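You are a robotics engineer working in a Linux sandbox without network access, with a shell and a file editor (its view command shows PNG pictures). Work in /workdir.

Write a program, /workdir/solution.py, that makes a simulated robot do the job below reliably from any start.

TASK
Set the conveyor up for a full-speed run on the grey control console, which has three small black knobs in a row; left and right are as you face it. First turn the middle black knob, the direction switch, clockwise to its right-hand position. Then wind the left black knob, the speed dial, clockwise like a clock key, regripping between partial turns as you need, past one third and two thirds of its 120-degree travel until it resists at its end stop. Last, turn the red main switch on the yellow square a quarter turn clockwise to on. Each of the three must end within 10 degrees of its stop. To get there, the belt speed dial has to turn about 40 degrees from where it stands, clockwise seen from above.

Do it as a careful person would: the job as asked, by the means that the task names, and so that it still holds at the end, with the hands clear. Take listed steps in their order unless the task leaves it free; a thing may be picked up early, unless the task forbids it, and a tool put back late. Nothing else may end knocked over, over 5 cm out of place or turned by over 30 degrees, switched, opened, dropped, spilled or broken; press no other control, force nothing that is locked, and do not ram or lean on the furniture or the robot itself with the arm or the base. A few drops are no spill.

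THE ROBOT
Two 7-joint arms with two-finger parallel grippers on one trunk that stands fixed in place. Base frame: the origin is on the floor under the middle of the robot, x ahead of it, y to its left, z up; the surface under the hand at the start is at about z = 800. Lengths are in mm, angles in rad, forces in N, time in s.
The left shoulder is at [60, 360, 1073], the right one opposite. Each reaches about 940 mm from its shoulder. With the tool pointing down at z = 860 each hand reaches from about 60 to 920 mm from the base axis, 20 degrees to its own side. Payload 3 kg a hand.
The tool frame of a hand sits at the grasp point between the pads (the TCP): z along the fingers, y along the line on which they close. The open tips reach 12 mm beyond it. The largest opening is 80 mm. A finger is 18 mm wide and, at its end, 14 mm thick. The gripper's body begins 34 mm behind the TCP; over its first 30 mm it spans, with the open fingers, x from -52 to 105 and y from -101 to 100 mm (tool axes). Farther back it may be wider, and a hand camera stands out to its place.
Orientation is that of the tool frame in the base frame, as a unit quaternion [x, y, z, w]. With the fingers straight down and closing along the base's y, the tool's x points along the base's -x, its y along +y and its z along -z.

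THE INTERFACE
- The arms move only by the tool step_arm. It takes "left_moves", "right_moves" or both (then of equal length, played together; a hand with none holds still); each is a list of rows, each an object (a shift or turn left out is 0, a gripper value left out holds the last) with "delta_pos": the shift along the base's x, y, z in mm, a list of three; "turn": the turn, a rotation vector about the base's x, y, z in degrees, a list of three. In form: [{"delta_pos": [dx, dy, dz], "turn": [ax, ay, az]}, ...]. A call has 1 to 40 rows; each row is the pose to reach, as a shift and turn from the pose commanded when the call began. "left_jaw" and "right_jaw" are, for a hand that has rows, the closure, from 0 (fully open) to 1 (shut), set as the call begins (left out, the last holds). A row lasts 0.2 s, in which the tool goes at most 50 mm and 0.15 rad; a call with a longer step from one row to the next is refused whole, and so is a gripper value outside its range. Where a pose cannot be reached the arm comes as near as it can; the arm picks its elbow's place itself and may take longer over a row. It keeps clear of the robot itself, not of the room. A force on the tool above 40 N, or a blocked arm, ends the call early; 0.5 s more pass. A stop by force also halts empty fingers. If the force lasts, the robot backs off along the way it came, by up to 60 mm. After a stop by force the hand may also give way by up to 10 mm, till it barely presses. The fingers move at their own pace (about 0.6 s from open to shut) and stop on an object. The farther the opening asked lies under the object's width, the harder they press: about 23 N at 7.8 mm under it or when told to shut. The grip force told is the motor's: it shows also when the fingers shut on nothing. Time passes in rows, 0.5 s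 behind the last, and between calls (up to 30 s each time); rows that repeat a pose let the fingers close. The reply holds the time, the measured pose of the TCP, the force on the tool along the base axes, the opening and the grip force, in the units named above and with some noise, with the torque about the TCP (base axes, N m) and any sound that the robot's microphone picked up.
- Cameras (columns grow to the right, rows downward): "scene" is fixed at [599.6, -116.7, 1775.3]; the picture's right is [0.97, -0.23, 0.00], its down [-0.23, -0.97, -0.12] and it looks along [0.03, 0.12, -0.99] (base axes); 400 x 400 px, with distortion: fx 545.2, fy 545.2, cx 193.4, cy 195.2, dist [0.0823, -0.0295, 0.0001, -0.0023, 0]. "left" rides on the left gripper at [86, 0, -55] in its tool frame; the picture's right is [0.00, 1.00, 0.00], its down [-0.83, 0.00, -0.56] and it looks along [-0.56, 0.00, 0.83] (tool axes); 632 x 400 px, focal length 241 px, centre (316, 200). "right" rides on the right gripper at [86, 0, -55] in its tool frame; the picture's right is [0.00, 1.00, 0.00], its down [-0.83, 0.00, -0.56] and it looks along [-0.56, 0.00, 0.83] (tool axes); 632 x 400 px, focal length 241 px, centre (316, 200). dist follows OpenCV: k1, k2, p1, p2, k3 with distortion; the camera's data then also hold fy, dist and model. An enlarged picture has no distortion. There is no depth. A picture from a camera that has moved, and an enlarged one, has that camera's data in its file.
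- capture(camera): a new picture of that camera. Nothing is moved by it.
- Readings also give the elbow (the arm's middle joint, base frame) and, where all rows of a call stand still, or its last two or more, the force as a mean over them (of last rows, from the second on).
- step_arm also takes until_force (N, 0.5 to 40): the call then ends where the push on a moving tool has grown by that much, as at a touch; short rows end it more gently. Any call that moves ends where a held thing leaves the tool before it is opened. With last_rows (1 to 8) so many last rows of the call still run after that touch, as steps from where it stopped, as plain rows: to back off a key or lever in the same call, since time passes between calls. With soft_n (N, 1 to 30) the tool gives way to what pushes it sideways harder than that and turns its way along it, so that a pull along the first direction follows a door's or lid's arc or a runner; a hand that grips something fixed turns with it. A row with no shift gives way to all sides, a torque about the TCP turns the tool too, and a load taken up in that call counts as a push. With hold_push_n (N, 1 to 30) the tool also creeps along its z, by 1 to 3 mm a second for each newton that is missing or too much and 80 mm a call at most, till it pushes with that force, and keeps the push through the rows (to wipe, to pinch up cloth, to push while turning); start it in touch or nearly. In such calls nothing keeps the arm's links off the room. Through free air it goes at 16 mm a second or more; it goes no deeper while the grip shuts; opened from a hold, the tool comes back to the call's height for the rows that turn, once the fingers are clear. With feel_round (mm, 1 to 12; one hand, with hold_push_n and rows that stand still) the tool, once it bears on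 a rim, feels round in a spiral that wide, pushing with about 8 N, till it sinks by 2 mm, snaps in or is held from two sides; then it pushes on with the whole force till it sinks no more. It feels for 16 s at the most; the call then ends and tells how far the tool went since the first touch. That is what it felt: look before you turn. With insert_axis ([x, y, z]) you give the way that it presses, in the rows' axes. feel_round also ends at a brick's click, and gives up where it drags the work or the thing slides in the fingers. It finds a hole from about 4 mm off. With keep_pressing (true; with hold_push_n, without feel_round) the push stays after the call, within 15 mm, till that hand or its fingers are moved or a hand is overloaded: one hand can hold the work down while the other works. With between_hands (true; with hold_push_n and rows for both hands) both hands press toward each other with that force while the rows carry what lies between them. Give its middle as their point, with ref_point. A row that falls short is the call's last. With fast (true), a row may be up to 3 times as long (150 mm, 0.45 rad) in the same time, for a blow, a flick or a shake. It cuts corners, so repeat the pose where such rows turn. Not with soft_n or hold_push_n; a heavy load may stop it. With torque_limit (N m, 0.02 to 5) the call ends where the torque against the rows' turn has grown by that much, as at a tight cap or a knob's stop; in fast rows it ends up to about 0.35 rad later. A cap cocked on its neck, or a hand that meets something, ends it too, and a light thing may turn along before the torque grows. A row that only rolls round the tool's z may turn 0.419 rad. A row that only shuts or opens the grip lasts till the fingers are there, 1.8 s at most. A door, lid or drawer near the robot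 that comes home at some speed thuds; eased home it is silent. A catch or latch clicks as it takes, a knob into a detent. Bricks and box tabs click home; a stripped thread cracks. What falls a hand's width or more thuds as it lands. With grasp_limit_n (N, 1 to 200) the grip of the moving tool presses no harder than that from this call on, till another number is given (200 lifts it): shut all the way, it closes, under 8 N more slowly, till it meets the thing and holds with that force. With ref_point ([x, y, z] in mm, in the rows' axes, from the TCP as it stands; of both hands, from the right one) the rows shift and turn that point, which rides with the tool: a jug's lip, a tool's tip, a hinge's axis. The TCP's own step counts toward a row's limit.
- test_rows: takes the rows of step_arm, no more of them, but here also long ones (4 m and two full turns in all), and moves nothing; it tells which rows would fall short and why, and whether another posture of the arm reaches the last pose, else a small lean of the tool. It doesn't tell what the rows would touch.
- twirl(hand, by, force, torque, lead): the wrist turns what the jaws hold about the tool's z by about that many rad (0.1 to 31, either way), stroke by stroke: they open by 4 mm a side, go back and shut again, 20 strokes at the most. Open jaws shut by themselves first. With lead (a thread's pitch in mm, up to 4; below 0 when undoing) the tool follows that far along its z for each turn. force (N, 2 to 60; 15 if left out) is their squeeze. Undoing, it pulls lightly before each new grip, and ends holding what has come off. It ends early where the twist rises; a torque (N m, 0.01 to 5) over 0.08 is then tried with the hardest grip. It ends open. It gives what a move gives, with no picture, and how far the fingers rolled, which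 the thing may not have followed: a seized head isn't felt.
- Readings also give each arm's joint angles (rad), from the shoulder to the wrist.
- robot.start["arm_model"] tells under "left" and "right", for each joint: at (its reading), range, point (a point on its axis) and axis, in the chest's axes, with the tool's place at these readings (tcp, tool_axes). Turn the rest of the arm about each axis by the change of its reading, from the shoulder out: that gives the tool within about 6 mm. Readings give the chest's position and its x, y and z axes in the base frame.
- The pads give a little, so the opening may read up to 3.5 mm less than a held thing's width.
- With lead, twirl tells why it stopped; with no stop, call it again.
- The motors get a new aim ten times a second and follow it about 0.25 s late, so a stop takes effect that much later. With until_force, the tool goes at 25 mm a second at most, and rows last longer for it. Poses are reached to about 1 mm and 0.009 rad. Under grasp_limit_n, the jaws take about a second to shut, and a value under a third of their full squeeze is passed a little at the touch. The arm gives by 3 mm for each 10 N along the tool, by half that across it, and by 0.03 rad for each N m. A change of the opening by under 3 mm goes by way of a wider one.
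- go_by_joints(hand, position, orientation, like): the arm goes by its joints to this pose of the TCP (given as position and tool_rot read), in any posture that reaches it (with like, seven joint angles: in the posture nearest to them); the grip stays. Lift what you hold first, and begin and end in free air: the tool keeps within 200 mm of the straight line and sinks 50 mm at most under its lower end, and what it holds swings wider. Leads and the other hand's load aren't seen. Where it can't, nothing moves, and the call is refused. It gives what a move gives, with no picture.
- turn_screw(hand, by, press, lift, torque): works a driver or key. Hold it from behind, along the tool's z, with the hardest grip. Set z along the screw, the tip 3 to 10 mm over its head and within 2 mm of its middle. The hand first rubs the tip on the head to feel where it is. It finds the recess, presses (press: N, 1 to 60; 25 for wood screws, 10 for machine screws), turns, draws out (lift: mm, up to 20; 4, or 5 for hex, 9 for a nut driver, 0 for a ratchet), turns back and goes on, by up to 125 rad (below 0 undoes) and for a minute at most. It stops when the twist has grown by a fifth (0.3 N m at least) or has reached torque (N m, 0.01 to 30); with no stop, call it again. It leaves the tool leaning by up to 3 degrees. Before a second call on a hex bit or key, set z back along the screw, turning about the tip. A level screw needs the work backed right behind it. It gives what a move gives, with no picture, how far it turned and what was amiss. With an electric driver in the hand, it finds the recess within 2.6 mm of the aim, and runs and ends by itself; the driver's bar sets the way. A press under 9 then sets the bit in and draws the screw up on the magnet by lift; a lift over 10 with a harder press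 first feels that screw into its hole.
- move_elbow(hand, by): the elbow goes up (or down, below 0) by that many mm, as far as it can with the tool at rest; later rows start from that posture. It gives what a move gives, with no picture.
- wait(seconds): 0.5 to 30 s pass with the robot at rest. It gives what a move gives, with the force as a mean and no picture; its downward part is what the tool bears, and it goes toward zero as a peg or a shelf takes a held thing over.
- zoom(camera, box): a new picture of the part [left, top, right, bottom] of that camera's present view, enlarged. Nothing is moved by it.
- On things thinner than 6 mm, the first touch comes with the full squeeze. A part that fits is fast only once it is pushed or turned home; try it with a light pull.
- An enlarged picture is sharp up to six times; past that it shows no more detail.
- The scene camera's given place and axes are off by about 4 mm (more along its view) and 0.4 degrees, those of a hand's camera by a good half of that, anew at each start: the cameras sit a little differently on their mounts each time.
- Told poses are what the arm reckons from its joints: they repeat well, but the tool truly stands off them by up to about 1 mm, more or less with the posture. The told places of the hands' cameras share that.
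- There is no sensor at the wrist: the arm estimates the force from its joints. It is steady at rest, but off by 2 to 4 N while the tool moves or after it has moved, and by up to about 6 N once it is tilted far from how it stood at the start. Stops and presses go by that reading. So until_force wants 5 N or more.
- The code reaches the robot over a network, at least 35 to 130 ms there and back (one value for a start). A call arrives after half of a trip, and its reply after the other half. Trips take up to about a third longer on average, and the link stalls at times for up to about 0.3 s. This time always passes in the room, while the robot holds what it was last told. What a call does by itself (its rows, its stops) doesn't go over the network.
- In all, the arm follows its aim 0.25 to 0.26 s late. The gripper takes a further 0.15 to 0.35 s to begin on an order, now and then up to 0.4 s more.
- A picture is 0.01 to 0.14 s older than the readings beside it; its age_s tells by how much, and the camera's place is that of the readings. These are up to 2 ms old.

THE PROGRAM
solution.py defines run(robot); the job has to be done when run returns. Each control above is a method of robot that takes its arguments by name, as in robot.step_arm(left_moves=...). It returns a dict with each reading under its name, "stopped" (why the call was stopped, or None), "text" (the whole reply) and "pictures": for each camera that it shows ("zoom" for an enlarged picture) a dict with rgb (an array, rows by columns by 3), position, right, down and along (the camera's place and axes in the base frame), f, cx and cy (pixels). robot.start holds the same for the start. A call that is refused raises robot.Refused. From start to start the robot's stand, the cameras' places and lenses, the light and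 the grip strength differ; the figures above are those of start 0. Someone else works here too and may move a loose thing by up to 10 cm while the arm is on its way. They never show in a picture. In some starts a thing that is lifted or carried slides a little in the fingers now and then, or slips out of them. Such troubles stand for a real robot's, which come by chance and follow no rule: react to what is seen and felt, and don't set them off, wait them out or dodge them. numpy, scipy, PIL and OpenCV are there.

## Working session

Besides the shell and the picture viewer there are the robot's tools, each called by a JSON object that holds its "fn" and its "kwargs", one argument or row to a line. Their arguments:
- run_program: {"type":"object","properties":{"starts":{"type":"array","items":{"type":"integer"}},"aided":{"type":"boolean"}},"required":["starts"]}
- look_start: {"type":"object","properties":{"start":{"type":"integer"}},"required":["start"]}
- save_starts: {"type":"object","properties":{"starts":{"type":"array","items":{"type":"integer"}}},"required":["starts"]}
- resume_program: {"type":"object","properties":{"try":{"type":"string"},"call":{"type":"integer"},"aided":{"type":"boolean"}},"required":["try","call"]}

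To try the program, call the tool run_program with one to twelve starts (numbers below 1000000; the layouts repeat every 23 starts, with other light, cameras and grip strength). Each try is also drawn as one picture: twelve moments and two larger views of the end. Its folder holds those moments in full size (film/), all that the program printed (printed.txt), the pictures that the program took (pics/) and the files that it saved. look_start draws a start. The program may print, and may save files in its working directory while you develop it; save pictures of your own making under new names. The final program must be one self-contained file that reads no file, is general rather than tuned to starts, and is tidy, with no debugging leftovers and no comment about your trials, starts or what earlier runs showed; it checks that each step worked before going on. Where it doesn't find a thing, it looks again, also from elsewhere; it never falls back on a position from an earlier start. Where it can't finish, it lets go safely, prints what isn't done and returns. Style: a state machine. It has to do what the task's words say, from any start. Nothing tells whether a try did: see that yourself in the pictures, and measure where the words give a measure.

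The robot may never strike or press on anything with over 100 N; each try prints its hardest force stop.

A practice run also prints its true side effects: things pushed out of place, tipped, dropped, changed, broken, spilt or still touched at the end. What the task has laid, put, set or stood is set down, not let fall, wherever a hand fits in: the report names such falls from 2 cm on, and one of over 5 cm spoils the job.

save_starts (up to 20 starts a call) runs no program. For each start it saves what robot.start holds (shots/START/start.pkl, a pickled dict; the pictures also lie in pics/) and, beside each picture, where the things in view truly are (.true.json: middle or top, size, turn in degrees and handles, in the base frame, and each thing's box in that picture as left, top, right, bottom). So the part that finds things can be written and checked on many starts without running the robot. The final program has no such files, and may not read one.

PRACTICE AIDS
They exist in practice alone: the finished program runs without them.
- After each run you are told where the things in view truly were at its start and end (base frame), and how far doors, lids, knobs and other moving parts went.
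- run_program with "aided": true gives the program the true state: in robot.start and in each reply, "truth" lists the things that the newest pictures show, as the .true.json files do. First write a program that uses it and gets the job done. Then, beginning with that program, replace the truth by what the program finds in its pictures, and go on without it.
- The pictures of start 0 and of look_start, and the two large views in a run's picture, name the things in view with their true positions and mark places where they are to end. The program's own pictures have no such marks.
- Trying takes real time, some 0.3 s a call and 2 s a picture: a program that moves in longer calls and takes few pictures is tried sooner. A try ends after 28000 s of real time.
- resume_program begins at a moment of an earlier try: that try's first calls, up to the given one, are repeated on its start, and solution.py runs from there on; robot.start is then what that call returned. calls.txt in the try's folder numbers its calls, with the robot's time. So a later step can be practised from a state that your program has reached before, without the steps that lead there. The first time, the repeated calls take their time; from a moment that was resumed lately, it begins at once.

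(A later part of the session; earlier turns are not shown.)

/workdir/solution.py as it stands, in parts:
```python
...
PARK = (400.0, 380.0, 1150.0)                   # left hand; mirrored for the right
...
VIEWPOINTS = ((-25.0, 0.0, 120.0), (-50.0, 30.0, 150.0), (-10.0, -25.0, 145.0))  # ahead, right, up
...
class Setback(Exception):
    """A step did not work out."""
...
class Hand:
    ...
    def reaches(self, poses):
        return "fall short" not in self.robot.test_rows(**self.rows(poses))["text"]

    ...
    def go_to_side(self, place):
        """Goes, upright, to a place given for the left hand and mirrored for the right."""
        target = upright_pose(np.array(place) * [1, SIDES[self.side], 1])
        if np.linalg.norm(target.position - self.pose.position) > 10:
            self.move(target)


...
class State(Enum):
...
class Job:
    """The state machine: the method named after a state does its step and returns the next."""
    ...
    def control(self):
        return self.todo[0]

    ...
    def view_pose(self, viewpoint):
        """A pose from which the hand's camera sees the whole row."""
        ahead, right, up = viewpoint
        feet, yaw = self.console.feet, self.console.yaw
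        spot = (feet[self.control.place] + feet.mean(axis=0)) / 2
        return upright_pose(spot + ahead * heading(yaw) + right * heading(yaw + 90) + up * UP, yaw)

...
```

```bash
cd /workdir && cp solution.py solution_backup_v1.py && cat solution.py
```

```text
"""Sets the conveyor console up: direction switch, then speed dial, then main switch.

Each control is a disc with an upright fin.  A hand camera measures the row of controls,
a light touch gives the height of the fins, and a gentle pinch turns each fin until it
resists.  The hand leans back all the while, so that its wide body passes over the display
panel behind the row.  A new picture has to confirm each control before the next is begun.

Lengths are in mm.  Angles are in degrees, clockwise seen from above.
"""
from collections import Counter
from dataclasses import dataclass
from enum import Enum, auto

import cv2
import numpy as np
from scipy.spatial.transform import Rotation

UP = np.array([0.0, 0.0, 1.0])
SIDES = {"left": 1, "right": -1}


@dataclass(frozen=True)
class Shape:
    """The outline of a knob."""
    red: bool
    disc_radius: float
    disc_height: float
    fin_length: float
    fin_width: float


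@dataclass(frozen=True)
class Control:
    """A knob that has to be turned clockwise to its stop."""
    name: str
    place: int      # in the row, counted from the left
    stop: float     # where its pointer ends; 0 is straight away from the operator
    regrip: bool    # wound in partial turns instead of in one hold
    hands: tuple    # in order of preference


# The console.
BLACK = Shape(False, 12.5, 7.0, 28.3, 6.3)
RED = Shape(True, 17.8, 6.3, 38.5, 6.5)
ROW = (RED, BLACK, BLACK, BLACK)
PITCH = 75.0                # from knob to knob
FIN_TOP = 24.0              # above the deck
CONTROLS = (
    Control("direction switch", 2, 30.0, False, ("right", "left")),
    Control("speed dial", 1, 60.0, True, ("right", "left")),
    Control("main switch", 0, 90.0, False, ("left", "right")),
)

# Looking.
SEARCH_MIDDLE = np.array([700.0, 0.0, 880.0])   # of the level area that is searched
PARK = (400.0, 380.0, 1150.0)                   # left hand; mirrored for the right
LOOKOUTS = (PARK, (520.0, 180.0, 1230.0), (480.0, 480.0, 1230.0))
VIEWPOINTS = ((-25.0, 0.0, 120.0), (-50.0, 30.0, 150.0), (-10.0, -25.0, 145.0))  # ahead, right, up
MIN_OVERLAP = 0.75          # of a fitted outline with what is seen
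SEEN_AT_STOP = 6.0          # how far from its stop a pointer may seem

# Gripping and turning.
TIP = 12.5                  # fingertips beyond the TCP
PINCH = 7.5                 # middle of the pinch beyond the TCP
PINCH_HEIGHT = 19.5         # above the deck
LEAN = 20.0
HOVER = 70.0
FULL_OPENING = 80.0
OPENING = 27.0
GRIP_FORCE = 12.0
FIN_WIDTHS = (5.0, 14.5)    # openings of a sound grip on a fin
STRIDE = 20.0               # turn between two checks of the grip
PARTIAL_TURN = 40.0
NUDGE = 5.0                 # turn between two checks for the stop
PRIED = 0.9                 # a fin that stands fast opens the jaws by more than this in a nudge
MAX_OVERTURN = 15.0
MAX_ATTEMPTS = 3
MAX_SETBACKS = 8


def heading(angle):
    """The level unit vector that lies this far clockwise of the base's x."""
    return np.array([np.cos(np.radians(angle)), -np.sin(np.radians(angle)), 0.0])


# ---------------------------------------------------------------------------- vision

@dataclass
class Console:
    """The row of knobs: where their axes meet the deck and, if measured, how they point."""
    feet: np.ndarray
    pointers: tuple = ()

    @property
    def stride(self):
        return np.polyfit(range(len(self.feet)), self.feet, 1)[0]

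    @property
    def yaw(self):
        """The direction from the operator's side toward the display panel."""
        return np.degrees(np.arctan2(-self.stride[1], self.stride[0])) - 90


def project(pic, points):
    """The pixel columns and rows at which a picture shows these points."""
    rays = points - pic["position"]
    depth = np.maximum(rays @ pic["along"], 1e-3)
    x, y = rays @ pic["right"] / depth, rays @ pic["down"] / depth
    if pic.get("dist") is not None:
        k1, k2, p1, p2, k3 = pic["dist"]
        x, y = np.clip(x, -1, 1), np.clip(y, -1, 1)
        r2 = x * x + y * y
        gain = 1 + r2 * (k1 + r2 * (k2 + r2 * k3))
        x, y = (x * gain + 2 * p1 * x * y + p2 * (r2 + 2 * x * x),
                y * gain + 2 * p2 * x * y + p1 * (r2 + 2 * y * y))
    return pic["cx"] + pic["f"] * x - 0.5, pic["cy"] + pic.get("fy", pic["f"]) * y - 0.5


def slide_to_height(pic, points, z):
    """Moves points along their lines of sight to the height z."""
    eye = pic["position"]
    return eye + (points - eye) * (z - eye[2]) / (points[..., 2:] - eye[2])


def slide_to_scale(pic, points):
    """Moves a row of points along their lines of sight till they stand a pitch apart."""
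    eye = pic["position"]
    return eye + (points - eye) * PITCH / np.linalg.norm(Console(points).stride)


def colour_maps(pic, middle, half, step):
    """How black, red and yellow (0 to 1) a level square looks; columns along x, rows along y."""
    ticks = np.arange(-half, half + 1) * step
    x, y = np.meshgrid(ticks, ticks)
    u, v = project(pic, middle + np.dstack([x, y, np.zeros_like(x)]))
    r, g, b = cv2.split(cv2.remap(pic["rgb"].astype(np.float32), u.astype(np.float32),
                                  v.astype(np.float32), cv2.INTER_LINEAR))
    light = r + g + b + 30
    wider_than_knob = np.ones((int(40 / step) | 1,) * 2, np.uint8)
    ground = cv2.morphologyEx(cv2.blur(light, (3, 3)), cv2.MORPH_CLOSE, wider_than_knob)
    red = np.clip(((r - 2 * g + b) / light - 0.1) / 0.2, 0, 1)
    black = np.clip((0.6 - light / ground) / 0.2, 0, 1) * (1 - red)
    yellow = np.clip(((g - b) / light - 0.08) / 0.08, 0, 1) * (1 - red)
    return black, red, yellow


def blob_middles(colour, smallest, largest):
    """The middles of the compact patches of a colour whose pixel count lies in a range."""
    mask = cv2.morphologyEx((colour > 0.5).astype(np.uint8), cv2.MORPH_OPEN, np.ones((3, 3), np.uint8))
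    _, _, stats, middles = cv2.connectedComponentsWithStats(mask)
    area = stats[:, cv2.CC_STAT_AREA]
    extent = stats[:, [cv2.CC_STAT_WIDTH, cv2.CC_STAT_HEIGHT]].max(axis=1)
    return middles[(smallest < area) & (area < largest) & (extent < 2.5 * np.sqrt(area))]


def find_console(pic):
    """Roughly locates a red knob on yellow with three evenly spaced black ones to its right."""
    step, half = 1.5, 400
    black, red, yellow = colour_maps(pic, SEARCH_MIDDLE, half, step)
    knobs = blob_middles(black, 150 / step ** 2, 1800 / step ** 2)
    yellow_near = cv2.blur(yellow, (41, 41))
    row, least_miss = None, 0.15
    for switch in blob_middles(red, 400 / step ** 2, 3500 / step ** 2):
        if yellow_near[int(switch[1]), int(switch[0])] < 0.05:
            continue
        for last in knobs:
            stride = (last - switch) / 3
            length = np.linalg.norm(stride)
            if not 0.65 < length * step / PITCH < 1.5 or stride[1] > -0.5 * length:
                continue
            miss = max(np.linalg.norm(knobs - switch - i * stride, axis=1).min() for i in (1, 2)) / length
            if miss < least_miss:
                row, least_miss = switch + np.outer(range(len(ROW)), stride), miss
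    if row is None:
        return None
    middles = SEARCH_MIDDLE + np.c_[(row - half) * step, np.zeros(len(ROW))]
    return Console(slide_to_scale(pic, middles) - FIN_TOP / 2 * UP)


def draw_knob(pic, shape, foot, angle, middle, half, step):
    """How a knob, less its white pointer mark, would look on a square of colour_maps."""
    along, across = heading(angle), heading(angle + 90)
    disc = [shape.disc_radius * heading(a) + h * UP
            for a in range(0, 360, 15) for h in (0, shape.disc_height)]
    fin = [s * shape.fin_length * along + t * shape.fin_width * across + h * UP
           for s in (-0.5, 0.5) for t in (-0.5, 0.5) for h in (shape.disc_height, FIN_TOP - 1)]
    mark = [s * along + t * across + FIN_TOP * UP
            for s in (3, shape.fin_length / 2 - 1) for t in (-0.9, 0.9)]
    mask = np.zeros((2 * half + 1,) * 2, np.uint8)
    for corners, value in ((disc, 1), (fin, 1), (mark, 0)):
        flat = slide_to_height(pic, foot + np.array(corners), middle[2])
        pixels = np.round(((flat - middle)[:, :2] / step + half) * 16).astype(np.int32)
        cv2.fillConvexPoly(mask, cv2.convexHull(pixels), value, shift=4)
    return mask.astype(np.float32)


def fit_knob(pic, shape, foot, yaw):
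    """Fits a knob's outline from coarse to fine; gives its foot, its angle and the overlap."""
    step, half = 0.3, 150
    angle = yaw + 15
    for spread, count, slack in ((90, 25, 45), (8, 9, 8), (3, 7, 8)):
        middle = slide_to_height(pic, foot + FIN_TOP / 2 * UP, foot[2])
        black, red, _ = colour_maps(pic, middle, half + slack, step)
        seen = red if shape.red else black
        fits = []
        for guess in angle + np.linspace(-spread, spread, count):
            mask = draw_knob(pic, shape, foot, guess, middle, half, step)
            _, score, _, corner = cv2.minMaxLoc(cv2.matchTemplate(2 * seen - 1, mask, cv2.TM_CCORR))
            fits.append((score, guess, corner, mask))
        _, angle, (column, row), mask = max(fits, key=lambda fit: fit[0])
        foot = foot + np.array([column - slack, row - slack, 0]) * step
    seen = seen[row:row + len(mask), column:column + len(mask)]
    seen = seen * cv2.dilate(mask, np.ones((21, 21), np.uint8))
    return foot, angle, np.minimum(seen, mask).sum() / np.maximum(seen, mask).sum()


def measure_console(pic):
    """The knobs' places and pointers from a near picture, or None if they aren't seen well."""
    rough = find_console(pic)
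    if rough is None:
        return None
    feet, angles, overlaps = zip(*(fit_knob(pic, shape, foot, rough.yaw)
                                   for shape, foot in zip(ROW, rough.feet)))
    console = Console(slide_to_scale(pic, np.array(feet)))
    unevenness = np.abs(np.diff(console.feet, axis=0) - console.stride).max()
    if min(overlaps) < MIN_OVERLAP or unevenness > 3:
        return None
    console.pointers = tuple(angle - console.yaw for angle in angles)
    return console


# ---------------------------------------------------------------------------- motion

class Setback(Exception):
    """A step did not work out."""


@dataclass(frozen=True)
class Pose:
    position: np.ndarray
    rotation: Rotation

    def drawn_back(self, distance):
        return Pose(self.position - self.rotation.apply([0, 0, distance]), self.rotation)


def tool_rotation(fingers, along_pads):
    """The tool with its fingers along one direction and its pads parallel to another."""
    closing = np.cross(along_pads, fingers)
    closing /= np.linalg.norm(closing)
    return Rotation.from_matrix(np.column_stack([np.cross(closing, fingers), closing, fingers]))


def upright_pose(position, yaw=0.0):
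    return Pose(np.array(position), tool_rotation(-UP, heading(yaw)))


def pinch_pose(foot, yaw, pointer):
    """The hand around a fin, leaning away from the display panel."""
    fingers = np.sin(np.radians(LEAN)) * heading(yaw) - np.cos(np.radians(LEAN)) * UP
    rotation = tool_rotation(fingers, heading(yaw + pointer))
    return Pose(foot + PINCH_HEIGHT * UP, rotation).drawn_back(PINCH)


def line(start, end, step):
    """Poses from start to end, at most step mm and a safe turn apart."""
    shift = end.position - start.position
    turn = (end.rotation * start.rotation.inv()).as_rotvec()
    count = int(np.ceil(max(1, np.linalg.norm(shift) / step, np.linalg.norm(turn) / 0.11)))
    return [Pose(start.position + part * shift, Rotation.from_rotvec(part * turn) * start.rotation)
            for part in np.arange(1, count + 1) / count]


class Hand:
    """One arm, moved by poses in the base frame."""

    def __init__(self, robot, side):
        self.robot, self.side = robot, side
        self.reply = robot.start
        self.aim = self.pose

    @property
    def pose(self):
        return Pose(np.array(self.reply[f"{self.side}_position"]),
                    Rotation.from_quat(self.reply[f"{self.side}_tool_rot"]))

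    @property
    def opening(self):
        return self.reply[f"{self.side}_grip_width"]

    def rows(self, poses):
        return {f"{self.side}_moves": [
            {"delta_pos": (pose.position - self.aim.position).tolist(),
             "turn": (pose.rotation * self.aim.rotation.inv()).as_rotvec(degrees=True).tolist()}
            for pose in poses]}

    def reaches(self, poses):
        return "fall short" not in self.robot.test_rows(**self.rows(poses))["text"]

    def play(self, poses, opening=None, **options):
        """Sends the poses as rows; tells whether the call ran to its end."""
        if opening is not None:
            options[f"{self.side}_jaw"] = 1 - opening / FULL_OPENING
        self.reply = self.robot.step_arm(**self.rows(poses), **options)
        cut_short = self.reply["stopped"] or "out of reach" in self.reply["text"]
        self.aim = self.pose if cut_short else poses[-1]
        return not self.reply["stopped"]

    def follow(self, poses, opening=None, **options):
        """Goes through the poses, settles, and checks that it got to the last."""
        if not self.play(poses + poses[-1:] * 2, opening, **options):
            raise Setback(self.reply["stopped"])
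        if (np.linalg.norm(self.pose.position - poses[-1].position) > 10
                or (self.pose.rotation * poses[-1].rotation.inv()).magnitude() > 0.1):
            raise Setback(f"the {self.side} hand fell short of its aim")

    def move(self, target, opening=None, step=30.0):
        """Goes straight through free air."""
        self.aim = self.pose
        self.follow(line(self.aim, target, step), opening)

    def feel_toward(self, target, step, force):
        """Creeps to the target; tells whether it touched something on the way."""
        return not self.play(line(self.aim, target, step), until_force=force)

    def set_jaws(self, opening):
        self.follow([self.aim] * 2, opening, grasp_limit_n=GRIP_FORCE)

    def go_to_side(self, place):
        """Goes, upright, to a place given for the left hand and mirrored for the right."""
        target = upright_pose(np.array(place) * [1, SIDES[self.side], 1])
        if np.linalg.norm(target.position - self.pose.position) > 10:
            self.move(target)


# ---------------------------------------------------------------------------- the job

class State(Enum):
    FIND = auto()
    SEARCH = auto()
    CHOOSE_HAND = auto()
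    LOOK = auto()
    DECIDE = auto()
    FEEL_HEIGHT = auto()
    REACH = auto()
    GRIP = auto()
    TURN = auto()
    FEEL_STOP = auto()
    LET_GO = auto()
    FINISH = auto()
    DONE = auto()


class Job:
    """The state machine: the method named after a state does its step and returns the next."""

    def __init__(self, robot):
        self.robot = robot
        self.hands = {side: Hand(robot, side) for side in SIDES}
        self.pictures = robot.start["pictures"]
        self.lookouts = list(LOOKOUTS)
        self.console = None
        self.sight = None           # the camera's axis when the console was last measured
        self.deck = None            # height, as felt
        self.todo = list(CONTROLS)
        self.hand = None
        self.at_knob = False
        self.foot = None            # of the knob in hand, corrected by feel
        self.pointer = None         # of the knob in hand
        self.gripped_at = None      # its pointer when the jaws last shut
        self.failed_looks = 0
        self.attempts = Counter()

    def run(self):
        state, setbacks = State.FIND, 0
        while state is not State.DONE:
            try:
                state = getattr(self, state.name.lower())()
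            except (Setback, self.robot.Refused) as trouble:
                print(f"Setback in {state.name}: {trouble}")
                setbacks += 1
                self.deck = None
                if state is State.FINISH:
                    state = State.DONE
                elif setbacks > MAX_SETBACKS:
                    state = State.FINISH
                else:
                    state = State.LET_GO
        if self.todo:
            print("Not done:", ", ".join(control.name for control in self.todo))
        else:
            print("Done: direction switch, speed dial and main switch are at their stops.")

    @property
    def control(self):
        return self.todo[0]

    def pinch(self, pointer):
        return pinch_pose(self.foot, self.console.yaw, pointer)

    def view_pose(self, viewpoint):
        """A pose from which the hand's camera sees the whole row."""
        ahead, right, up = viewpoint
        feet, yaw = self.console.feet, self.console.yaw
        spot = (feet[self.control.place] + feet.mean(axis=0)) / 2
        return upright_pose(spot + ahead * heading(yaw) + right * heading(yaw + 90) + up * UP, yaw)

    def give_way(self):
        """Shifts the turning axis to where the held fin pulls the hand; tells by how much."""
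        pull = (self.hand.pose.position - self.pinch(self.pointer).position) * [1, 1, 0]
        self.foot = self.foot + pull
        if np.linalg.norm((self.foot - self.console.feet[self.control.place])[:2]) > 14:
            raise Setback(f"the {self.control.name} is not where it was seen")
        return np.linalg.norm(pull)

    def turn_to(self, pointer, step):
        count = int(np.ceil(abs(pointer - self.pointer) / step))
        self.hand.follow([self.pinch(p) for p in np.linspace(self.pointer, pointer, count + 1)[1:]])
        self.pointer = pointer

    def check_grip(self):
        if not FIN_WIDTHS[0] < self.hand.opening < FIN_WIDTHS[1]:
            raise Setback(f"no sound grip on the {self.control.name}: opening {self.hand.opening} mm")

    def leave_knob(self):
        if self.at_knob:
            self.hand.play([self.hand.aim] * 3, max(OPENING, self.hand.opening))
            self.hand.move(self.hand.pose.drawn_back(HOVER), step=12.0)
            self.at_knob = False

    def find(self):
        for camera in ("right", "left", "scene"):
            if camera in self.pictures:
                self.console = find_console(self.pictures[camera])
                if self.console is not None:
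                    return State.CHOOSE_HAND
        return State.SEARCH

    def search(self):
        """Takes new pictures from the next lookout."""
        self.console, self.hand, self.failed_looks = None, None, 0
        if not self.lookouts:
            print("The console was not found.")
            return State.FINISH
        lookout = self.lookouts.pop(0)
        for hand in self.hands.values():
            hand.go_to_side(lookout)
        self.pictures = {camera: self.robot.capture(camera=camera)["pictures"][camera]
                         for camera in ("right", "left", "scene")}
        return State.FIND

    def choose_hand(self):
        """Takes a hand that can make the whole turn, with the other one out of its way."""
        control, console = self.control, self.console
        first = console.pointers[control.place] if console.pointers else -control.stop
        path = [pinch_pose(console.feet[control.place], console.yaw, pointer)
                for pointer in np.linspace(first, control.stop + NUDGE, 6)]
        for side, other in (control.hands, control.hands[::-1]):
            self.hands[other].go_to_side(PARK)
            if self.hands[side].reaches([self.view_pose(VIEWPOINTS[0])] + path):
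                if self.hand is self.hands[side]:
                    return State.FEEL_HEIGHT
                self.hand = self.hands[side]
                return State.LOOK
            self.hand = None
        print(f"Neither hand reaches the {control.name}.")
        return State.FINISH

    def look(self):
        """Measures the row, from another viewpoint each time that this fails."""
        if self.failed_looks == len(VIEWPOINTS):
            return State.SEARCH
        self.failed_looks += 1
        self.hand.move(self.view_pose(VIEWPOINTS[self.failed_looks - 1]))
        pic = self.robot.capture(camera=self.hand.side)["pictures"][self.hand.side]
        console = measure_console(pic)
        if console is None:
            print("The knobs are not seen clearly; looking again.")
            return State.LOOK
        self.console, self.sight, self.failed_looks = console, pic["along"], 0
        return State.DECIDE

    def decide(self):
        """Goes on to the first control that the picture does not show at its stop."""
        pointers, previous = self.console.pointers, self.control
        print("Pointers:", ", ".join(f"{c.name} {pointers[c.place]:.0f} of {c.stop:.0f}" for c in CONTROLS))
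        self.todo = [c for c in CONTROLS if abs(pointers[c.place] - c.stop) > SEEN_AT_STOP]
        if not self.todo or self.attempts[self.control] == MAX_ATTEMPTS:
            return State.FINISH
        return State.FEEL_HEIGHT if self.control is previous else State.CHOOSE_HAND

    def feel_height(self):
        """Touches the fin's top, since a picture gives the height only to some millimetres."""
        if self.deck is None:
            foot = self.console.feet[self.control.place]
            on_top = upright_pose(foot + (FIN_TOP + TIP) * UP, self.console.yaw)
            self.hand.move(on_top.drawn_back(HOVER), opening=0.0)
            self.hand.move(on_top.drawn_back(13), step=15.0)
            touched = self.hand.feel_toward(on_top.drawn_back(-13), step=1.0, force=6.0)
            deck = self.hand.pose.position[2] - TIP - FIN_TOP
            self.hand.move(on_top.drawn_back(HOVER), step=20.0)
            if not touched:
                raise Setback(f"the top of the {self.control.name} was not felt")
            self.deck = deck
        return State.REACH

    def reach(self):
        """Brings the open fingers down on both sides of the fin."""
        control = self.control
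        seen = self.console.feet[control.place]
        self.foot = seen + self.sight * (self.deck - seen[2]) / self.sight[2]
        self.pointer = self.console.pointers[control.place]
        pinch = self.pinch(self.pointer)
        opening = OPENING + 4 * self.attempts[control]
        self.attempts[control] += 1
        self.hand.move(pinch.drawn_back(HOVER), opening)
        self.at_knob = True
        self.hand.move(pinch.drawn_back(24), step=15.0)
        if self.hand.feel_toward(pinch, step=2.5, force=10.0):
            raise Setback(f"the hand met something on its way to the {control.name}")
        return State.GRIP

    def grip(self):
        """Shuts gently and lets the fin centre the hand."""
        self.hand.set_jaws(0.0)
        for _ in range(5):
            if self.give_way() < 0.8:
                break
            self.hand.follow([self.pinch(self.pointer)])
        self.check_grip()
        self.gripped_at = self.pointer
        return State.TURN

    def turn(self):
        """Turns by one stride toward a nudge short of the stop, or opens for a new grip."""
        remaining = self.control.stop - NUDGE - self.pointer
        if remaining < 1:
            return State.FEEL_STOP
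        if self.control.regrip and self.pointer - self.gripped_at > PARTIAL_TURN - 1:
            self.hand.set_jaws(self.hand.opening + 8)
            return State.GRIP
        self.turn_to(self.pointer + min(STRIDE, remaining), step=4.0)
        self.give_way()
        self.check_grip()
        return State.TURN

    def feel_stop(self):
        """Nudges on till the fin stands fast and pries the jaws apart."""
        if self.pointer > self.control.stop + MAX_OVERTURN - NUDGE / 2:
            raise Setback(f"the stop of the {self.control.name} was not felt")
        before = self.hand.opening
        self.turn_to(self.pointer + NUDGE, step=1.7)
        if self.hand.opening - before < PRIED:
            return State.FEEL_STOP
        print(f"The {self.control.name} resists at its stop.")
        return State.LET_GO

    def let_go(self):
        self.leave_knob()
        if self.console is None:
            return State.SEARCH
        return State.CHOOSE_HAND if self.hand is None else State.LOOK

    def finish(self):
        self.leave_knob()
        for hand in self.hands.values():
            hand.go_to_side(PARK)
        return State.DONE


def run(robot):
    Job(robot).run()
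```

View /workdir/runs/010_start3/film.png

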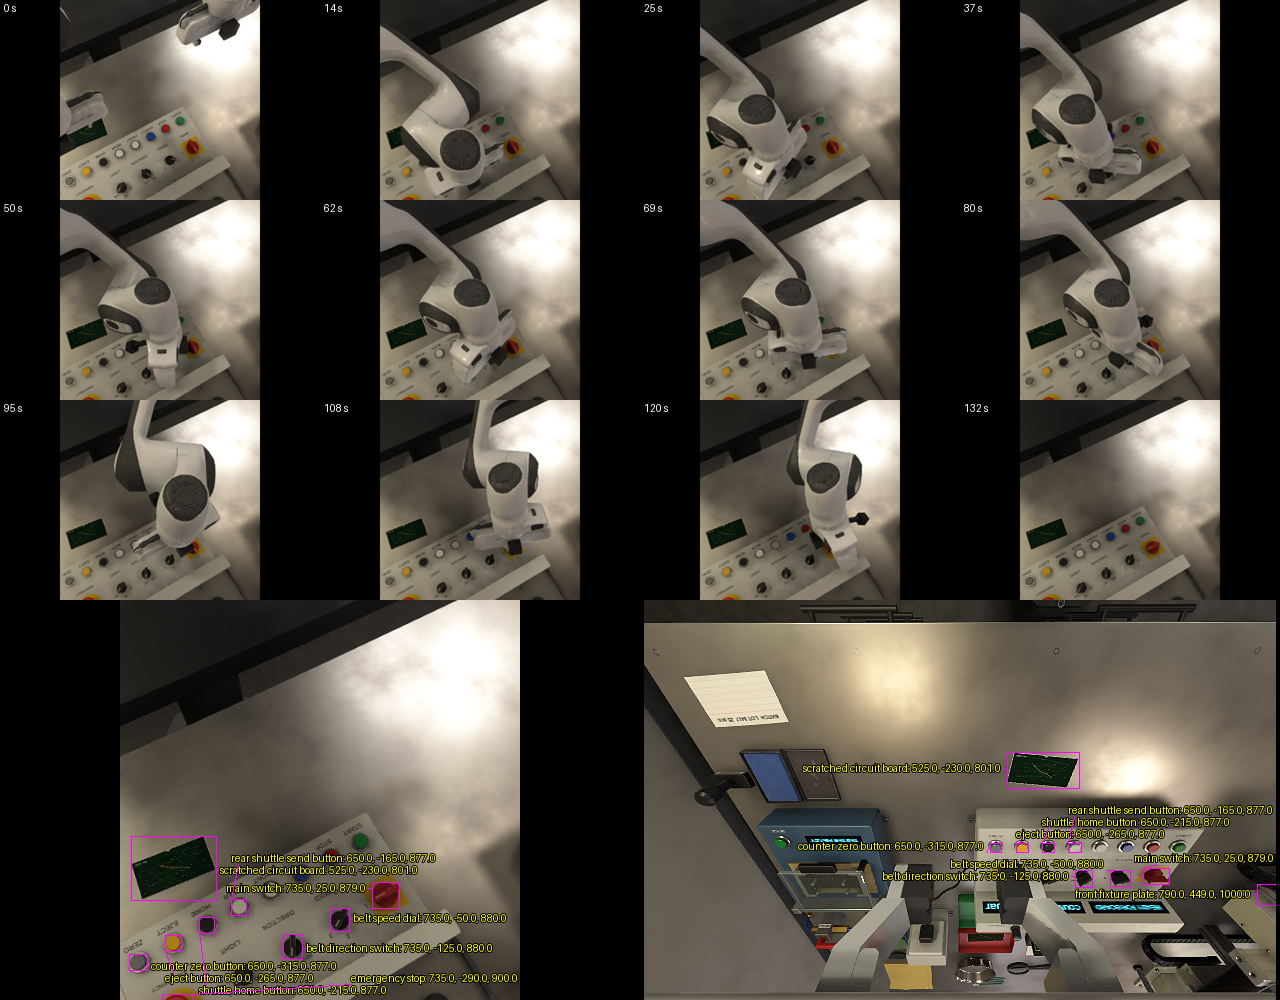

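```bash
cd /workdir && cut -c1-170 runs/010_start3/calls.txt; cat runs/010_start3/printed.txt
```

```text
1 2.8 s step_arm
2 3.0 s test_rows
3 5.4 s step_arm
4 5.4 s capture
5 8.0 s step_arm
6 9.8 s step_arm
7 13.5 s step_arm
8 15.3 s step_arm
9 17.5 s step_arm
10 19.2 s step_arm
11 21.8 s step_arm
12 24.2 s step_arm
13 25.3 s step_arm
14 27.8 s step_arm
15 29.8 s step_arm
16 31.6 s step_arm
17 33.1 s step_arm
18 35.2 s step_arm
19 36.8 s step_arm
20 38.9 s step_arm
21 41.3 s step_arm
22 41.4 s capture
23 42.1 s test_rows
24 45.3 s step_arm
25 47.1 s step_arm
26 49.6 s step_arm
27 52.0 s step_arm
28 53.2 s step_arm
29 55.6 s step_arm
30 58.1 s step_arm
31 60.1 s step_arm
32 62.3 s step_arm
33 64.2 s step_arm
34 66.7 s step_arm
35 68.9 s step_arm
36 71.0 s step_arm
37 73.0 s step_arm
38 74.8 s step_arm
39 76.4 s step_arm
40 78.4 s step_arm
41 80.4 s step_arm
42 82.6 s step_arm
43 85.8 s step_arm
44 85.8 s capture
45 90.7 s step_arm
46 90.7 s test_rows
47 95.3 s step_arm
48 95.4 s capture
49 97.8 s step_arm
50 99.6 s step_arm
51 102.2 s step_arm
52 104.7 s step_arm
53 105.9 s step_arm
54 108.4 s step_arm
55 110.3 s step_arm
56 112.3 s step_arm
57 114.3 s step_arm
58 115.6 s step_arm
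59 117.2 s step_arm
60 118.8 s step_arm
61 120.4 s step_arm
62 122.5 s step_arm
63 126.7 s step_arm
64 126.8 s capture
65 132.0 s step_arm
Pointers: direction switch -29 of 30, speed dial -59 of 60, main switch -1 of 90
The direction switch resists at its stop.
Pointers: direction switch 29 of 30, speed dial -59 of 60, main switch -1 of 90
The speed dial resists at its stop.
Pointers: direction switch 32 of 30, speed dial 60 of 60, main switch -3 of 90
Pointers: direction switch 30 of 30, speed dial 61 of 60, main switch -0 of 90
The main switch resists at its stop.
Pointers: direction switch 31 of 30, speed dial 60 of 60, main switch 90 of 90
Done: direction switch, speed dial and main switch are at their stops.
```

```bash
cd /workdir && python - <<'EOF'
s = open('solution.py').read()
old = '''        for side, other in (control.hands, control.hands[::-1]):
            self.hands[other].go_to_side(PARK)
            if self.hands[side].reaches([self.view_pose(VIEWPOINTS[0])] + path):
                if self.hand is self.hands[side]:
                    return State.FEEL_HEIGHT
                self.hand = self.hands[side]
                return State.LOOK
            self.hand = None
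'''
new = '''        over_console, self.hand = self.hand, None
        for side, other in (control.hands, control.hands[::-1]):
            self.hands[other].go_to_side(PARK)
            if self.hands[side].reaches([self.view_pose(VIEWPOINTS[0])] + path):
                self.hand = self.hands[side]
                return State.FEEL_HEIGHT if self.hand is over_console else State.LOOK
            over_console = None
'''
assert old in s
s = s.replace(old, new)
open('solution_v2.py','w').write(s)
fault = '''

# ---- fault injection (test only)
_orig_measure = measure_console
_count = Counter()
def measure_console(pic):
    _count["look"] += 1
    c = _orig_measure(pic)
    print("look", _count["look"], None if c is None else (np.round(c.feet[1], 1), np.round(c.pointers, 1)))
    if _count["look"] in (1, 2):
        return None
    return c
_orig_turn = Job.turn
def _turn(self):
    if self.control.place == 1 and self.pointer > 15 and not _count["t"]:
        _count["t"] = 1
        raise Setback("injected")
    if self.control.place == 0 and self.pointer > 35 and not _count["u"]:
        _count["u"] = 1
        raise Setback("injected")
    return _orig_turn(self)
Job.turn = _turn
def run(robot):
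    job = Job(robot)
    job.pictures = {}
    job.run()
'''
open('solution.py','w').write(s + fault)
EOF
```

```text
(no output)
```

{"fn": "run_program", "kwargs": {
  "starts": [6,7,8]
}}

```text
start 6: the program ran to its end; ended at 184 s after 94 calls; force stops 0; side effects: none; picture: runs/011_start6/film.png
truly, at the start (base frame, mm): belt direction switch middle [735.0, -125.0, 880.0], turned to -30.0 degrees (shut -30.0, open 30.0); belt speed dial middle [735.0, -50.0, 880.0], turned to -60.0 degrees (shut -60.0, open 60.0); main switch middle [735.0, 25.0, 879.0], turned to 0.0 degrees (shut 0.0, open 90.0); eject button middle [650.0, -265.0, 877.0], slid to -0.0 (shut 0.0, open 3.0); counter zero button middle [650.0, -315.0, 877.0], slid to -0.0 (shut 0.0, open 3.0); shuttle home button middle [650.0, -215.0, 877.0], slid to -0.0 (shut 0.0, open 3.0); rear shuttle send button middle [650.0, -165.0, 877.0], slid to -0.0 (shut 0.0, open 3.0); scratched circuit board middle [525.0, -230.0, 801.0], turned -96.0 degrees; front shuttle send button middle [650.0, -115.0, 877.0], slid to -0.0 (shut 0.0, open 3.0); emergency stop middle [735.0, -290.0, 900.0], slid to 0.0 (shut 0.0, open 8.0); belt start button middle [650.0, 35.0, 877.0], slid to -0.0 (shut 0.0, open 3.0); front fixture plate middle [790.0, 449.0, 1000.0], slid to 0.0 (shut 0.0, open 932.0); light dial middle [735.0, -200.0, 880.0], turned to 60.0 degrees (shut -60.0, open 60.0); inspect button middle [650.0, -65.0, 877.0], slid to -0.0 (shut 0.0, open 3.0); belt stop button middle [650.0, -15.0, 877.0], slid to -0.0 (shut 0.0, open 3.0); fuse carrier middle [812.0, -270.0, 946.0], turned -90.0 degrees
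truly, at the end (base frame, mm): belt direction switch middle [735.0, -125.0, 880.0], turned to 30.0 degrees (shut -30.0, open 30.0); belt speed dial middle [735.0, -50.0, 880.0], turned to 60.0 degrees (shut -60.0, open 60.0); main switch middle [735.0, 25.0, 879.0], turned to 90.0 degrees (shut 0.0, open 90.0); counter zero button middle [650.0, -315.0, 877.0], slid to -0.0 (shut 0.0, open 3.0); eject button middle [650.0, -265.0, 877.0], slid to -0.0 (shut 0.0, open 3.0); scratched circuit board middle [525.0, -230.0, 801.0], turned -96.0 degrees; shuttle home button middle [650.0, -215.0, 877.0], slid to -0.0 (shut 0.0, open 3.0); front fixture plate middle [790.0, 449.0, 1000.0], slid to 0.0 (shut 0.0, open 932.0); emergency stop middle [735.0, -290.0, 900.0], slid to 0.0 (shut 0.0, open 8.0); rear shuttle send button middle [650.0, -165.0, 877.0], slid to -0.0 (shut 0.0, open 3.0)
truly, parts that move: belt direction switch turns from -30 (shut) to 30 (open) degrees: -30 at the start, -30 to 30 on the way, 30 at the end; belt speed dial turns from -60 (shut) to 60 (open) degrees: -60 at the start, -60 to 60 on the way, 60 at the end; main switch turns from 0 (shut) to 90 (open) degrees: 0 at the start, 0 to 90 on the way, 90 at the end; eject button slides from 0 (shut) to 3 (open) mm: -0 at the start, -0 to -0 on the way, -0 at the end; counter zero button slides from 0 (shut) to 3 (open) mm: -0 at the start, -0 to -0 on the way, -0 at the end; shuttle home button slides from 0 (shut) to 3 (open) mm: -0 at the start, -0 to -0 on the way, -0 at the end; rear shuttle send button slides from 0 (shut) to 3 (open) mm: -0 at the start, -0 to -0 on the way, -0 at the end; front shuttle send button slides from 0 (shut) to 3 (open) mm: -0 at the start, -0 to -0 on the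 way, -0 at the end
look 1 (array([736.4, -48.6, 867.6]), array([ -3.6, -59.6, -30.6,  60.4]))
The knobs are not seen clearly; looking again.
look 2 (array([736.7, -49.1, 867.5]), array([ -4.3, -60.8, -29.8,  59.2]))
The knobs are not seen clearly; looking again.
look 3 (array([736.6, -48.7, 867.3]), array([  0.2, -58.8, -29.8,  60.2]))
Pointers: direction switch -30 of 30, speed dial -59 of 60, main switch 0 of 90
The direction switch resists at its stop.
look 4 (array([736.6, -48.9, 867.2]), array([ -2.9, -60.4,  30.6,  60.6]))
Pointers: direction switch 31 of 30, speed dial -60 of 60, main switch -3 of 90
Setback in TURN: injected
look 5 (array([736.2, -48.7, 867.5]), array([-1.6, 18.4, 32.4, 59.4]))
Pointers: direction switch 32 of 30, speed dial 18 of 60, main switch -2 of 90
The speed dial resists at its stop.
look 6 (array([736.9, -48.7, 867.3]), array([-1.7, 60.3, 31.3, 59.3]))
Pointers: direction switch 31 of 30, speed dial 60 of 60, main switch -2 of 90
look 7 (array([738. , -49.9, 867.4]), array([-0.1, 59.9, 31.9, 60.9]))
Pointers: direction switch 32 of 30, speed dial 60 of 60, main switch -0 of 90
Setback in TURN: injected
look 8 (array([738.3, -50. , 867.1]), array([38.4, 59.9, 30.9, 61.9]))
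Pointers: direction switch 31 of 30, speed dial 60 of 60, main switch 38 of 90
The main switch resists at its stop.
look 9 (array([737.6, -50. , 867.4]), array([90.7, 59.7, 31.7, 61.7]))
Pointers: direction switch 32 of 30, speed dial 60 of 60, main switch 91 of 90
Done: direction switch, speed dial and main switch are at their stops.

start 7: the program ran to its end; ended at 192 s after 96 calls; force stops 0; side effects: none; picture: runs/011_start7/film.png
truly, at the start (base frame, mm): belt direction switch middle [685.0, -125.0, 880.0], turned to -30.0 degrees (shut -30.0, open 30.0); belt speed dial middle [685.0, -50.0, 880.0], turned to -60.0 degrees (shut -60.0, open 60.0); main switch middle [685.0, 25.0, 879.0], turned to 0.0 degrees (shut 0.0, open 90.0); eject button middle [600.0, -265.0, 877.0], slid to -0.0 (shut 0.0, open 3.0); counter zero button middle [600.0, -315.0, 877.0], slid to -0.0 (shut 0.0, open 3.0); emergency stop middle [685.0, -290.0, 900.0], slid to 0.0 (shut 0.0, open 8.0); shuttle home button middle [600.0, -215.0, 877.0], slid to -0.0 (shut 0.0, open 3.0); fuse carrier middle [762.0, -270.0, 946.0], turned -90.0 degrees; rear shuttle send button middle [600.0, -165.0, 877.0], slid to -0.0 (shut 0.0, open 3.0); light dial middle [685.0, -200.0, 880.0], turned to 60.0 degrees (shut -60.0, open 60.0); front fixture plate middle [740.0, 449.0, 1000.0], slid to 0.0 (shut 0.0, open 932.0); front shuttle send button middle [600.0, -115.0, 877.0], slid to -0.0 (shut 0.0, open 3.0); inspect button middle [600.0, -65.0, 877.0], slid to -0.0 (shut 0.0, open 3.0); scratched circuit board middle [475.0, -230.0, 801.0], turned -96.0 degrees; belt start button middle [600.0, 35.0, 877.0], slid to -0.0 (shut 0.0, open 3.0); belt stop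 button middle [600.0, -15.0, 877.0], slid to -0.0 (shut 0.0, open 3.0)
truly, at the end (base frame, mm): belt direction switch middle [685.0, -125.0, 880.0], turned to 30.0 degrees (shut -30.0, open 30.0); belt speed dial middle [685.0, -50.0, 880.0], turned to 60.0 degrees (shut -60.0, open 60.0); main switch middle [685.0, 25.0, 879.0], turned to 90.0 degrees (shut 0.0, open 90.0); counter zero button middle [600.0, -315.0, 877.0], slid to -0.0 (shut 0.0, open 3.0); eject button middle [600.0, -265.0, 877.0], slid to -0.0 (shut 0.0, open 3.0); shuttle home button middle [600.0, -215.0, 877.0], slid to -0.0 (shut 0.0, open 3.0); front fixture plate middle [740.0, 449.0, 1000.0], slid to 0.0 (shut 0.0, open 932.0); scratched circuit board middle [475.0, -230.0, 801.0], turned -96.0 degrees; emergency stop middle [685.0, -290.0, 900.0], slid to 0.0 (shut 0.0, open 8.0); rear shuttle send button middle [600.0, -165.0, 877.0], slid to -0.0 (shut 0.0, open 3.0); fuse carrier middle [762.0, -270.0, 946.0], turned -90.0 degrees; front shuttle send button middle [600.0, -115.0, 877.0], slid to -0.0 (shut 0.0, open 3.0); light dial middle [685.0, -200.0, 880.0], turned to 60.0 degrees (shut -60.0, open 60.0)
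truly, parts that move: belt direction switch turns from -30 (shut) to 30 (open) degrees: -30 at the start, -30 to 30 on the way, 30 at the end; belt speed dial turns from -60 (shut) to 60 (open) degrees: -60 at the start, -60 to 60 on the way, 60 at the end; main switch turns from 0 (shut) to 90 (open) degrees: 0 at the start, 0 to 90 on the way, 90 at the end; eject button slides from 0 (shut) to 3 (open) mm: -0 at the start, -0 to -0 on the way, -0 at the end; counter zero button slides from 0 (shut) to 3 (open) mm: -0 at the start, -0 to -0 on the way, -0 at the end; emergency stop slides from 0 (shut) to 8 (open) mm: 0 at the start, 0 to 0 on the way, 0 at the end; shuttle home button slides from 0 (shut) to 3 (open) mm: -0 at the start, -0 to -0 on the way, -0 at the end; rear shuttle send button slides from 0 (shut) to 3 (open) mm: -0 at the start, -0 to -0 on the way, -0 at the end
look 1 (array([687.2, -47.4, 870.8]), array([ -3. , -60.5, -29.5,  59.5]))
The knobs are not seen clearly; looking again.
look 2 (array([687.7, -47.1, 870.9]), array([ -5.2, -58.7, -28.7,  60.3]))
The knobs are not seen clearly; looking again.
look 3 (array([686.9, -47.7, 870.5]), array([ -0.6, -59.6, -29.6,  61.4]))
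Pointers: direction switch -30 of 30, speed dial -60 of 60, main switch -1 of 90
The direction switch resists at its stop.
look 4 (array([687.6, -47.5, 870.6]), array([ -2.4, -59.4,  30.6,  60.6]))
Pointers: direction switch 31 of 30, speed dial -59 of 60, main switch -2 of 90
Setback in TURN: injected
look 5 (array([687.1, -47.3, 870.8]), array([-0.7, 21.8, 31.3, 60.3]))
Pointers: direction switch 31 of 30, speed dial 22 of 60, main switch -1 of 90
The speed dial resists at its stop.
look 6 (array([687.3, -47.3, 870.8]), array([-1.7, 60.3, 32.3, 60.3]))
Pointers: direction switch 32 of 30, speed dial 60 of 60, main switch -2 of 90
look 7 (array([684.3, -51.4, 873.9]), array([-1.2, 59.8, 30.8, 61.8]))
Pointers: direction switch 31 of 30, speed dial 60 of 60, main switch -1 of 90
Setback in TURN: injected
look 8 (array([684.7, -51.4, 874.1]), array([39.4, 58.9, 30.9, 60.9]))
Pointers: direction switch 31 of 30, speed dial 59 of 60, main switch 39 of 90
The main switch resists at its stop.
look 9 (array([684.4, -51.6, 873.9]), array([91.6, 58.6, 31.6, 59.6]))
Pointers: direction switch 32 of 30, speed dial 59 of 60, main switch 92 of 90
Done: direction switch, speed dial and main switch are at their stops.

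start 8: the program ran to its end; ended at 190 s after 95 calls; force stops 0; side effects: none; picture: runs/011_start8/film.png
truly, at the start (base frame, mm): belt direction switch middle [685.0, -75.0, 880.0], turned to -30.0 degrees (shut -30.0, open 30.0); belt speed dial middle [685.0, 0.0, 880.0], turned to -60.0 degrees (shut -60.0, open 60.0); main switch middle [685.0, 75.0, 879.0], turned to 0.0 degrees (shut 0.0, open 90.0); eject button middle [600.0, -215.0, 877.0], slid to -0.0 (shut 0.0, open 3.0); shuttle home button middle [600.0, -165.0, 877.0], slid to -0.0 (shut 0.0, open 3.0); counter zero button middle [600.0, -265.0, 877.0], slid to -0.0 (shut 0.0, open 3.0); rear shuttle send button middle [600.0, -115.0, 877.0], slid to -0.0 (shut 0.0, open 3.0); emergency stop middle [685.0, -240.0, 900.0], slid to 0.0 (shut 0.0, open 8.0); light dial middle [685.0, -150.0, 880.0], turned to 60.0 degrees (shut -60.0, open 60.0); front shuttle send button middle [600.0, -65.0, 877.0], slid to -0.0 (shut 0.0, open 3.0); fuse carrier middle [762.0, -220.0, 946.0], turned -90.0 degrees; inspect button middle [600.0, -15.0, 877.0], slid to -0.0 (shut 0.0, open 3.0); scratched circuit board middle [475.0, -180.0, 801.0], turned -96.0 degrees; belt start button middle [600.0, 85.0, 877.0], slid to -0.0 (shut 0.0, open 3.0); belt stop button middle [600.0, 35.0, 877.0], slid to -0.0 (shut 0.0, open 3.0); front fixture plate middle [740.0, 499.0, 1000.0], slid to 0.0 (shut 0.0, open 932.0)
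truly, at the end (base frame, mm): belt direction switch middle [685.0, -75.0, 880.0], turned to 30.0 degrees (shut -30.0, open 30.0); belt speed dial middle [685.0, 0.0, 880.0], turned to 60.0 degrees (shut -60.0, open 60.0); main switch middle [685.0, 75.0, 879.0], turned to 90.0 degrees (shut 0.0, open 90.0); counter zero button middle [600.0, -265.0, 877.0], slid to -0.0 (shut 0.0, open 3.0); eject button middle [600.0, -215.0, 877.0], slid to -0.0 (shut 0.0, open 3.0); shuttle home button middle [600.0, -165.0, 877.0], slid to -0.0 (shut 0.0, open 3.0); emergency stop middle [685.0, -240.0, 900.0], slid to 0.0 (shut 0.0, open 8.0); scratched circuit board middle [475.0, -180.0, 801.0], turned -96.0 degrees; rear shuttle send button middle [600.0, -115.0, 877.0], slid to -0.0 (shut 0.0, open 3.0); fuse carrier middle [762.0, -220.0, 946.0], turned -90.0 degrees; belt start button middle [600.0, 85.0, 877.0], slid to -0.0 (shut 0.0, open 3.0)
truly, parts that move: belt direction switch turns from -30 (shut) to 30 (open) degrees: -30 at the start, -30 to 30 on the way, 30 at the end; belt speed dial turns from -60 (shut) to 60 (open) degrees: -60 at the start, -60 to 60 on the way, 60 at the end; main switch turns from 0 (shut) to 90 (open) degrees: 0 at the start, 0 to 90 on the way, 90 at the end; eject button slides from 0 (shut) to 3 (open) mm: -0 at the start, -0 to -0 on the way, -0 at the end; shuttle home button slides from 0 (shut) to 3 (open) mm: -0 at the start, -0 to -0 on the way, -0 at the end; counter zero button slides from 0 (shut) to 3 (open) mm: -0 at the start, -0 to -0 on the way, -0 at the end; rear shuttle send button slides from 0 (shut) to 3 (open) mm: -0 at the start, -0 to -0 on the way, -0 at the end; emergency stop slides from 0 (shut) to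 8 (open) mm: 0 at the start, 0 to 0 on the way, 0 at the end
look 1 (array([6.859e+02, 6.000e-01, 8.713e+02]), array([ -0.4, -60.4, -30.4,  60.6]))
The knobs are not seen clearly; looking again.
look 2 (array([6.856e+02, 4.000e-01, 8.718e+02]), array([ -1.5, -59.5, -29.5,  59.5]))
The knobs are not seen clearly; looking again.
look 3 (array([6.860e+02, 5.000e-01, 8.714e+02]), array([ -0.6, -60.6, -28.6,  61.4]))
Pointers: direction switch -29 of 30, speed dial -61 of 60, main switch -1 of 90
The direction switch resists at its stop.
look 4 (array([6.859e+02, 6.000e-01, 8.715e+02]), array([ -1.6, -60.6,  30.4,  59.4]))
Pointers: direction switch 30 of 30, speed dial -61 of 60, main switch -2 of 90
Setback in TURN: injected
look 5 (array([6.857e+02, 6.000e-01, 8.715e+02]), array([-2.7, 20.3, 33.3, 60.3]))
Pointers: direction switch 33 of 30, speed dial 20 of 60, main switch -3 of 90
The speed dial resists at its stop.
look 6 (array([6.860e+02, 7.000e-01, 8.716e+02]), array([-1.7, 59.3, 33.3, 60.3]))
Pointers: direction switch 33 of 30, speed dial 59 of 60, main switch -2 of 90
look 7 (array([ 6.831e+02, -4.000e-01,  8.719e+02]), array([-1.1, 59.9, 30.9, 60.9]))
Pointers: direction switch 31 of 30, speed dial 60 of 60, main switch -1 of 90
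Setback in TURN: injected
look 8 (array([ 6.832e+02, -7.000e-01,  8.718e+02]), array([38.4, 59.9, 30.9, 58.9]))
Pointers: direction switch 31 of 30, speed dial 60 of 60, main switch 38 of 90
The main switch resists at its stop.
look 9 (array([ 6.833e+02, -5.000e-01,  8.720e+02]), array([90.8, 58.8, 30.8, 60.8]))
Pointers: direction switch 31 of 30, speed dial 59 of 60, main switch 91 of 90
Done: direction switch, speed dial and main switch are at their stops.
```

```bash
cd /workdir && cp solution_v2.py solution.py && diff solution_backup_v1.py solution.py; tail -5 solution.py; python -m pyflakes solution.py 2>&1 | head
```

```text
457a458
>         over_console, self.hand = self.hand, None
461,462d461
<                 if self.hand is self.hands[side]:
<                     return State.FEEL_HEIGHT
464,465c463,464
<                 return State.LOOK
<             self.hand = None
---
>                 return State.FEEL_HEIGHT if self.hand is over_console else State.LOOK
>             over_console = None
        return State.DONE


def run(robot):
    Job(robot).run()
python3.13: No module named pyflakes
```

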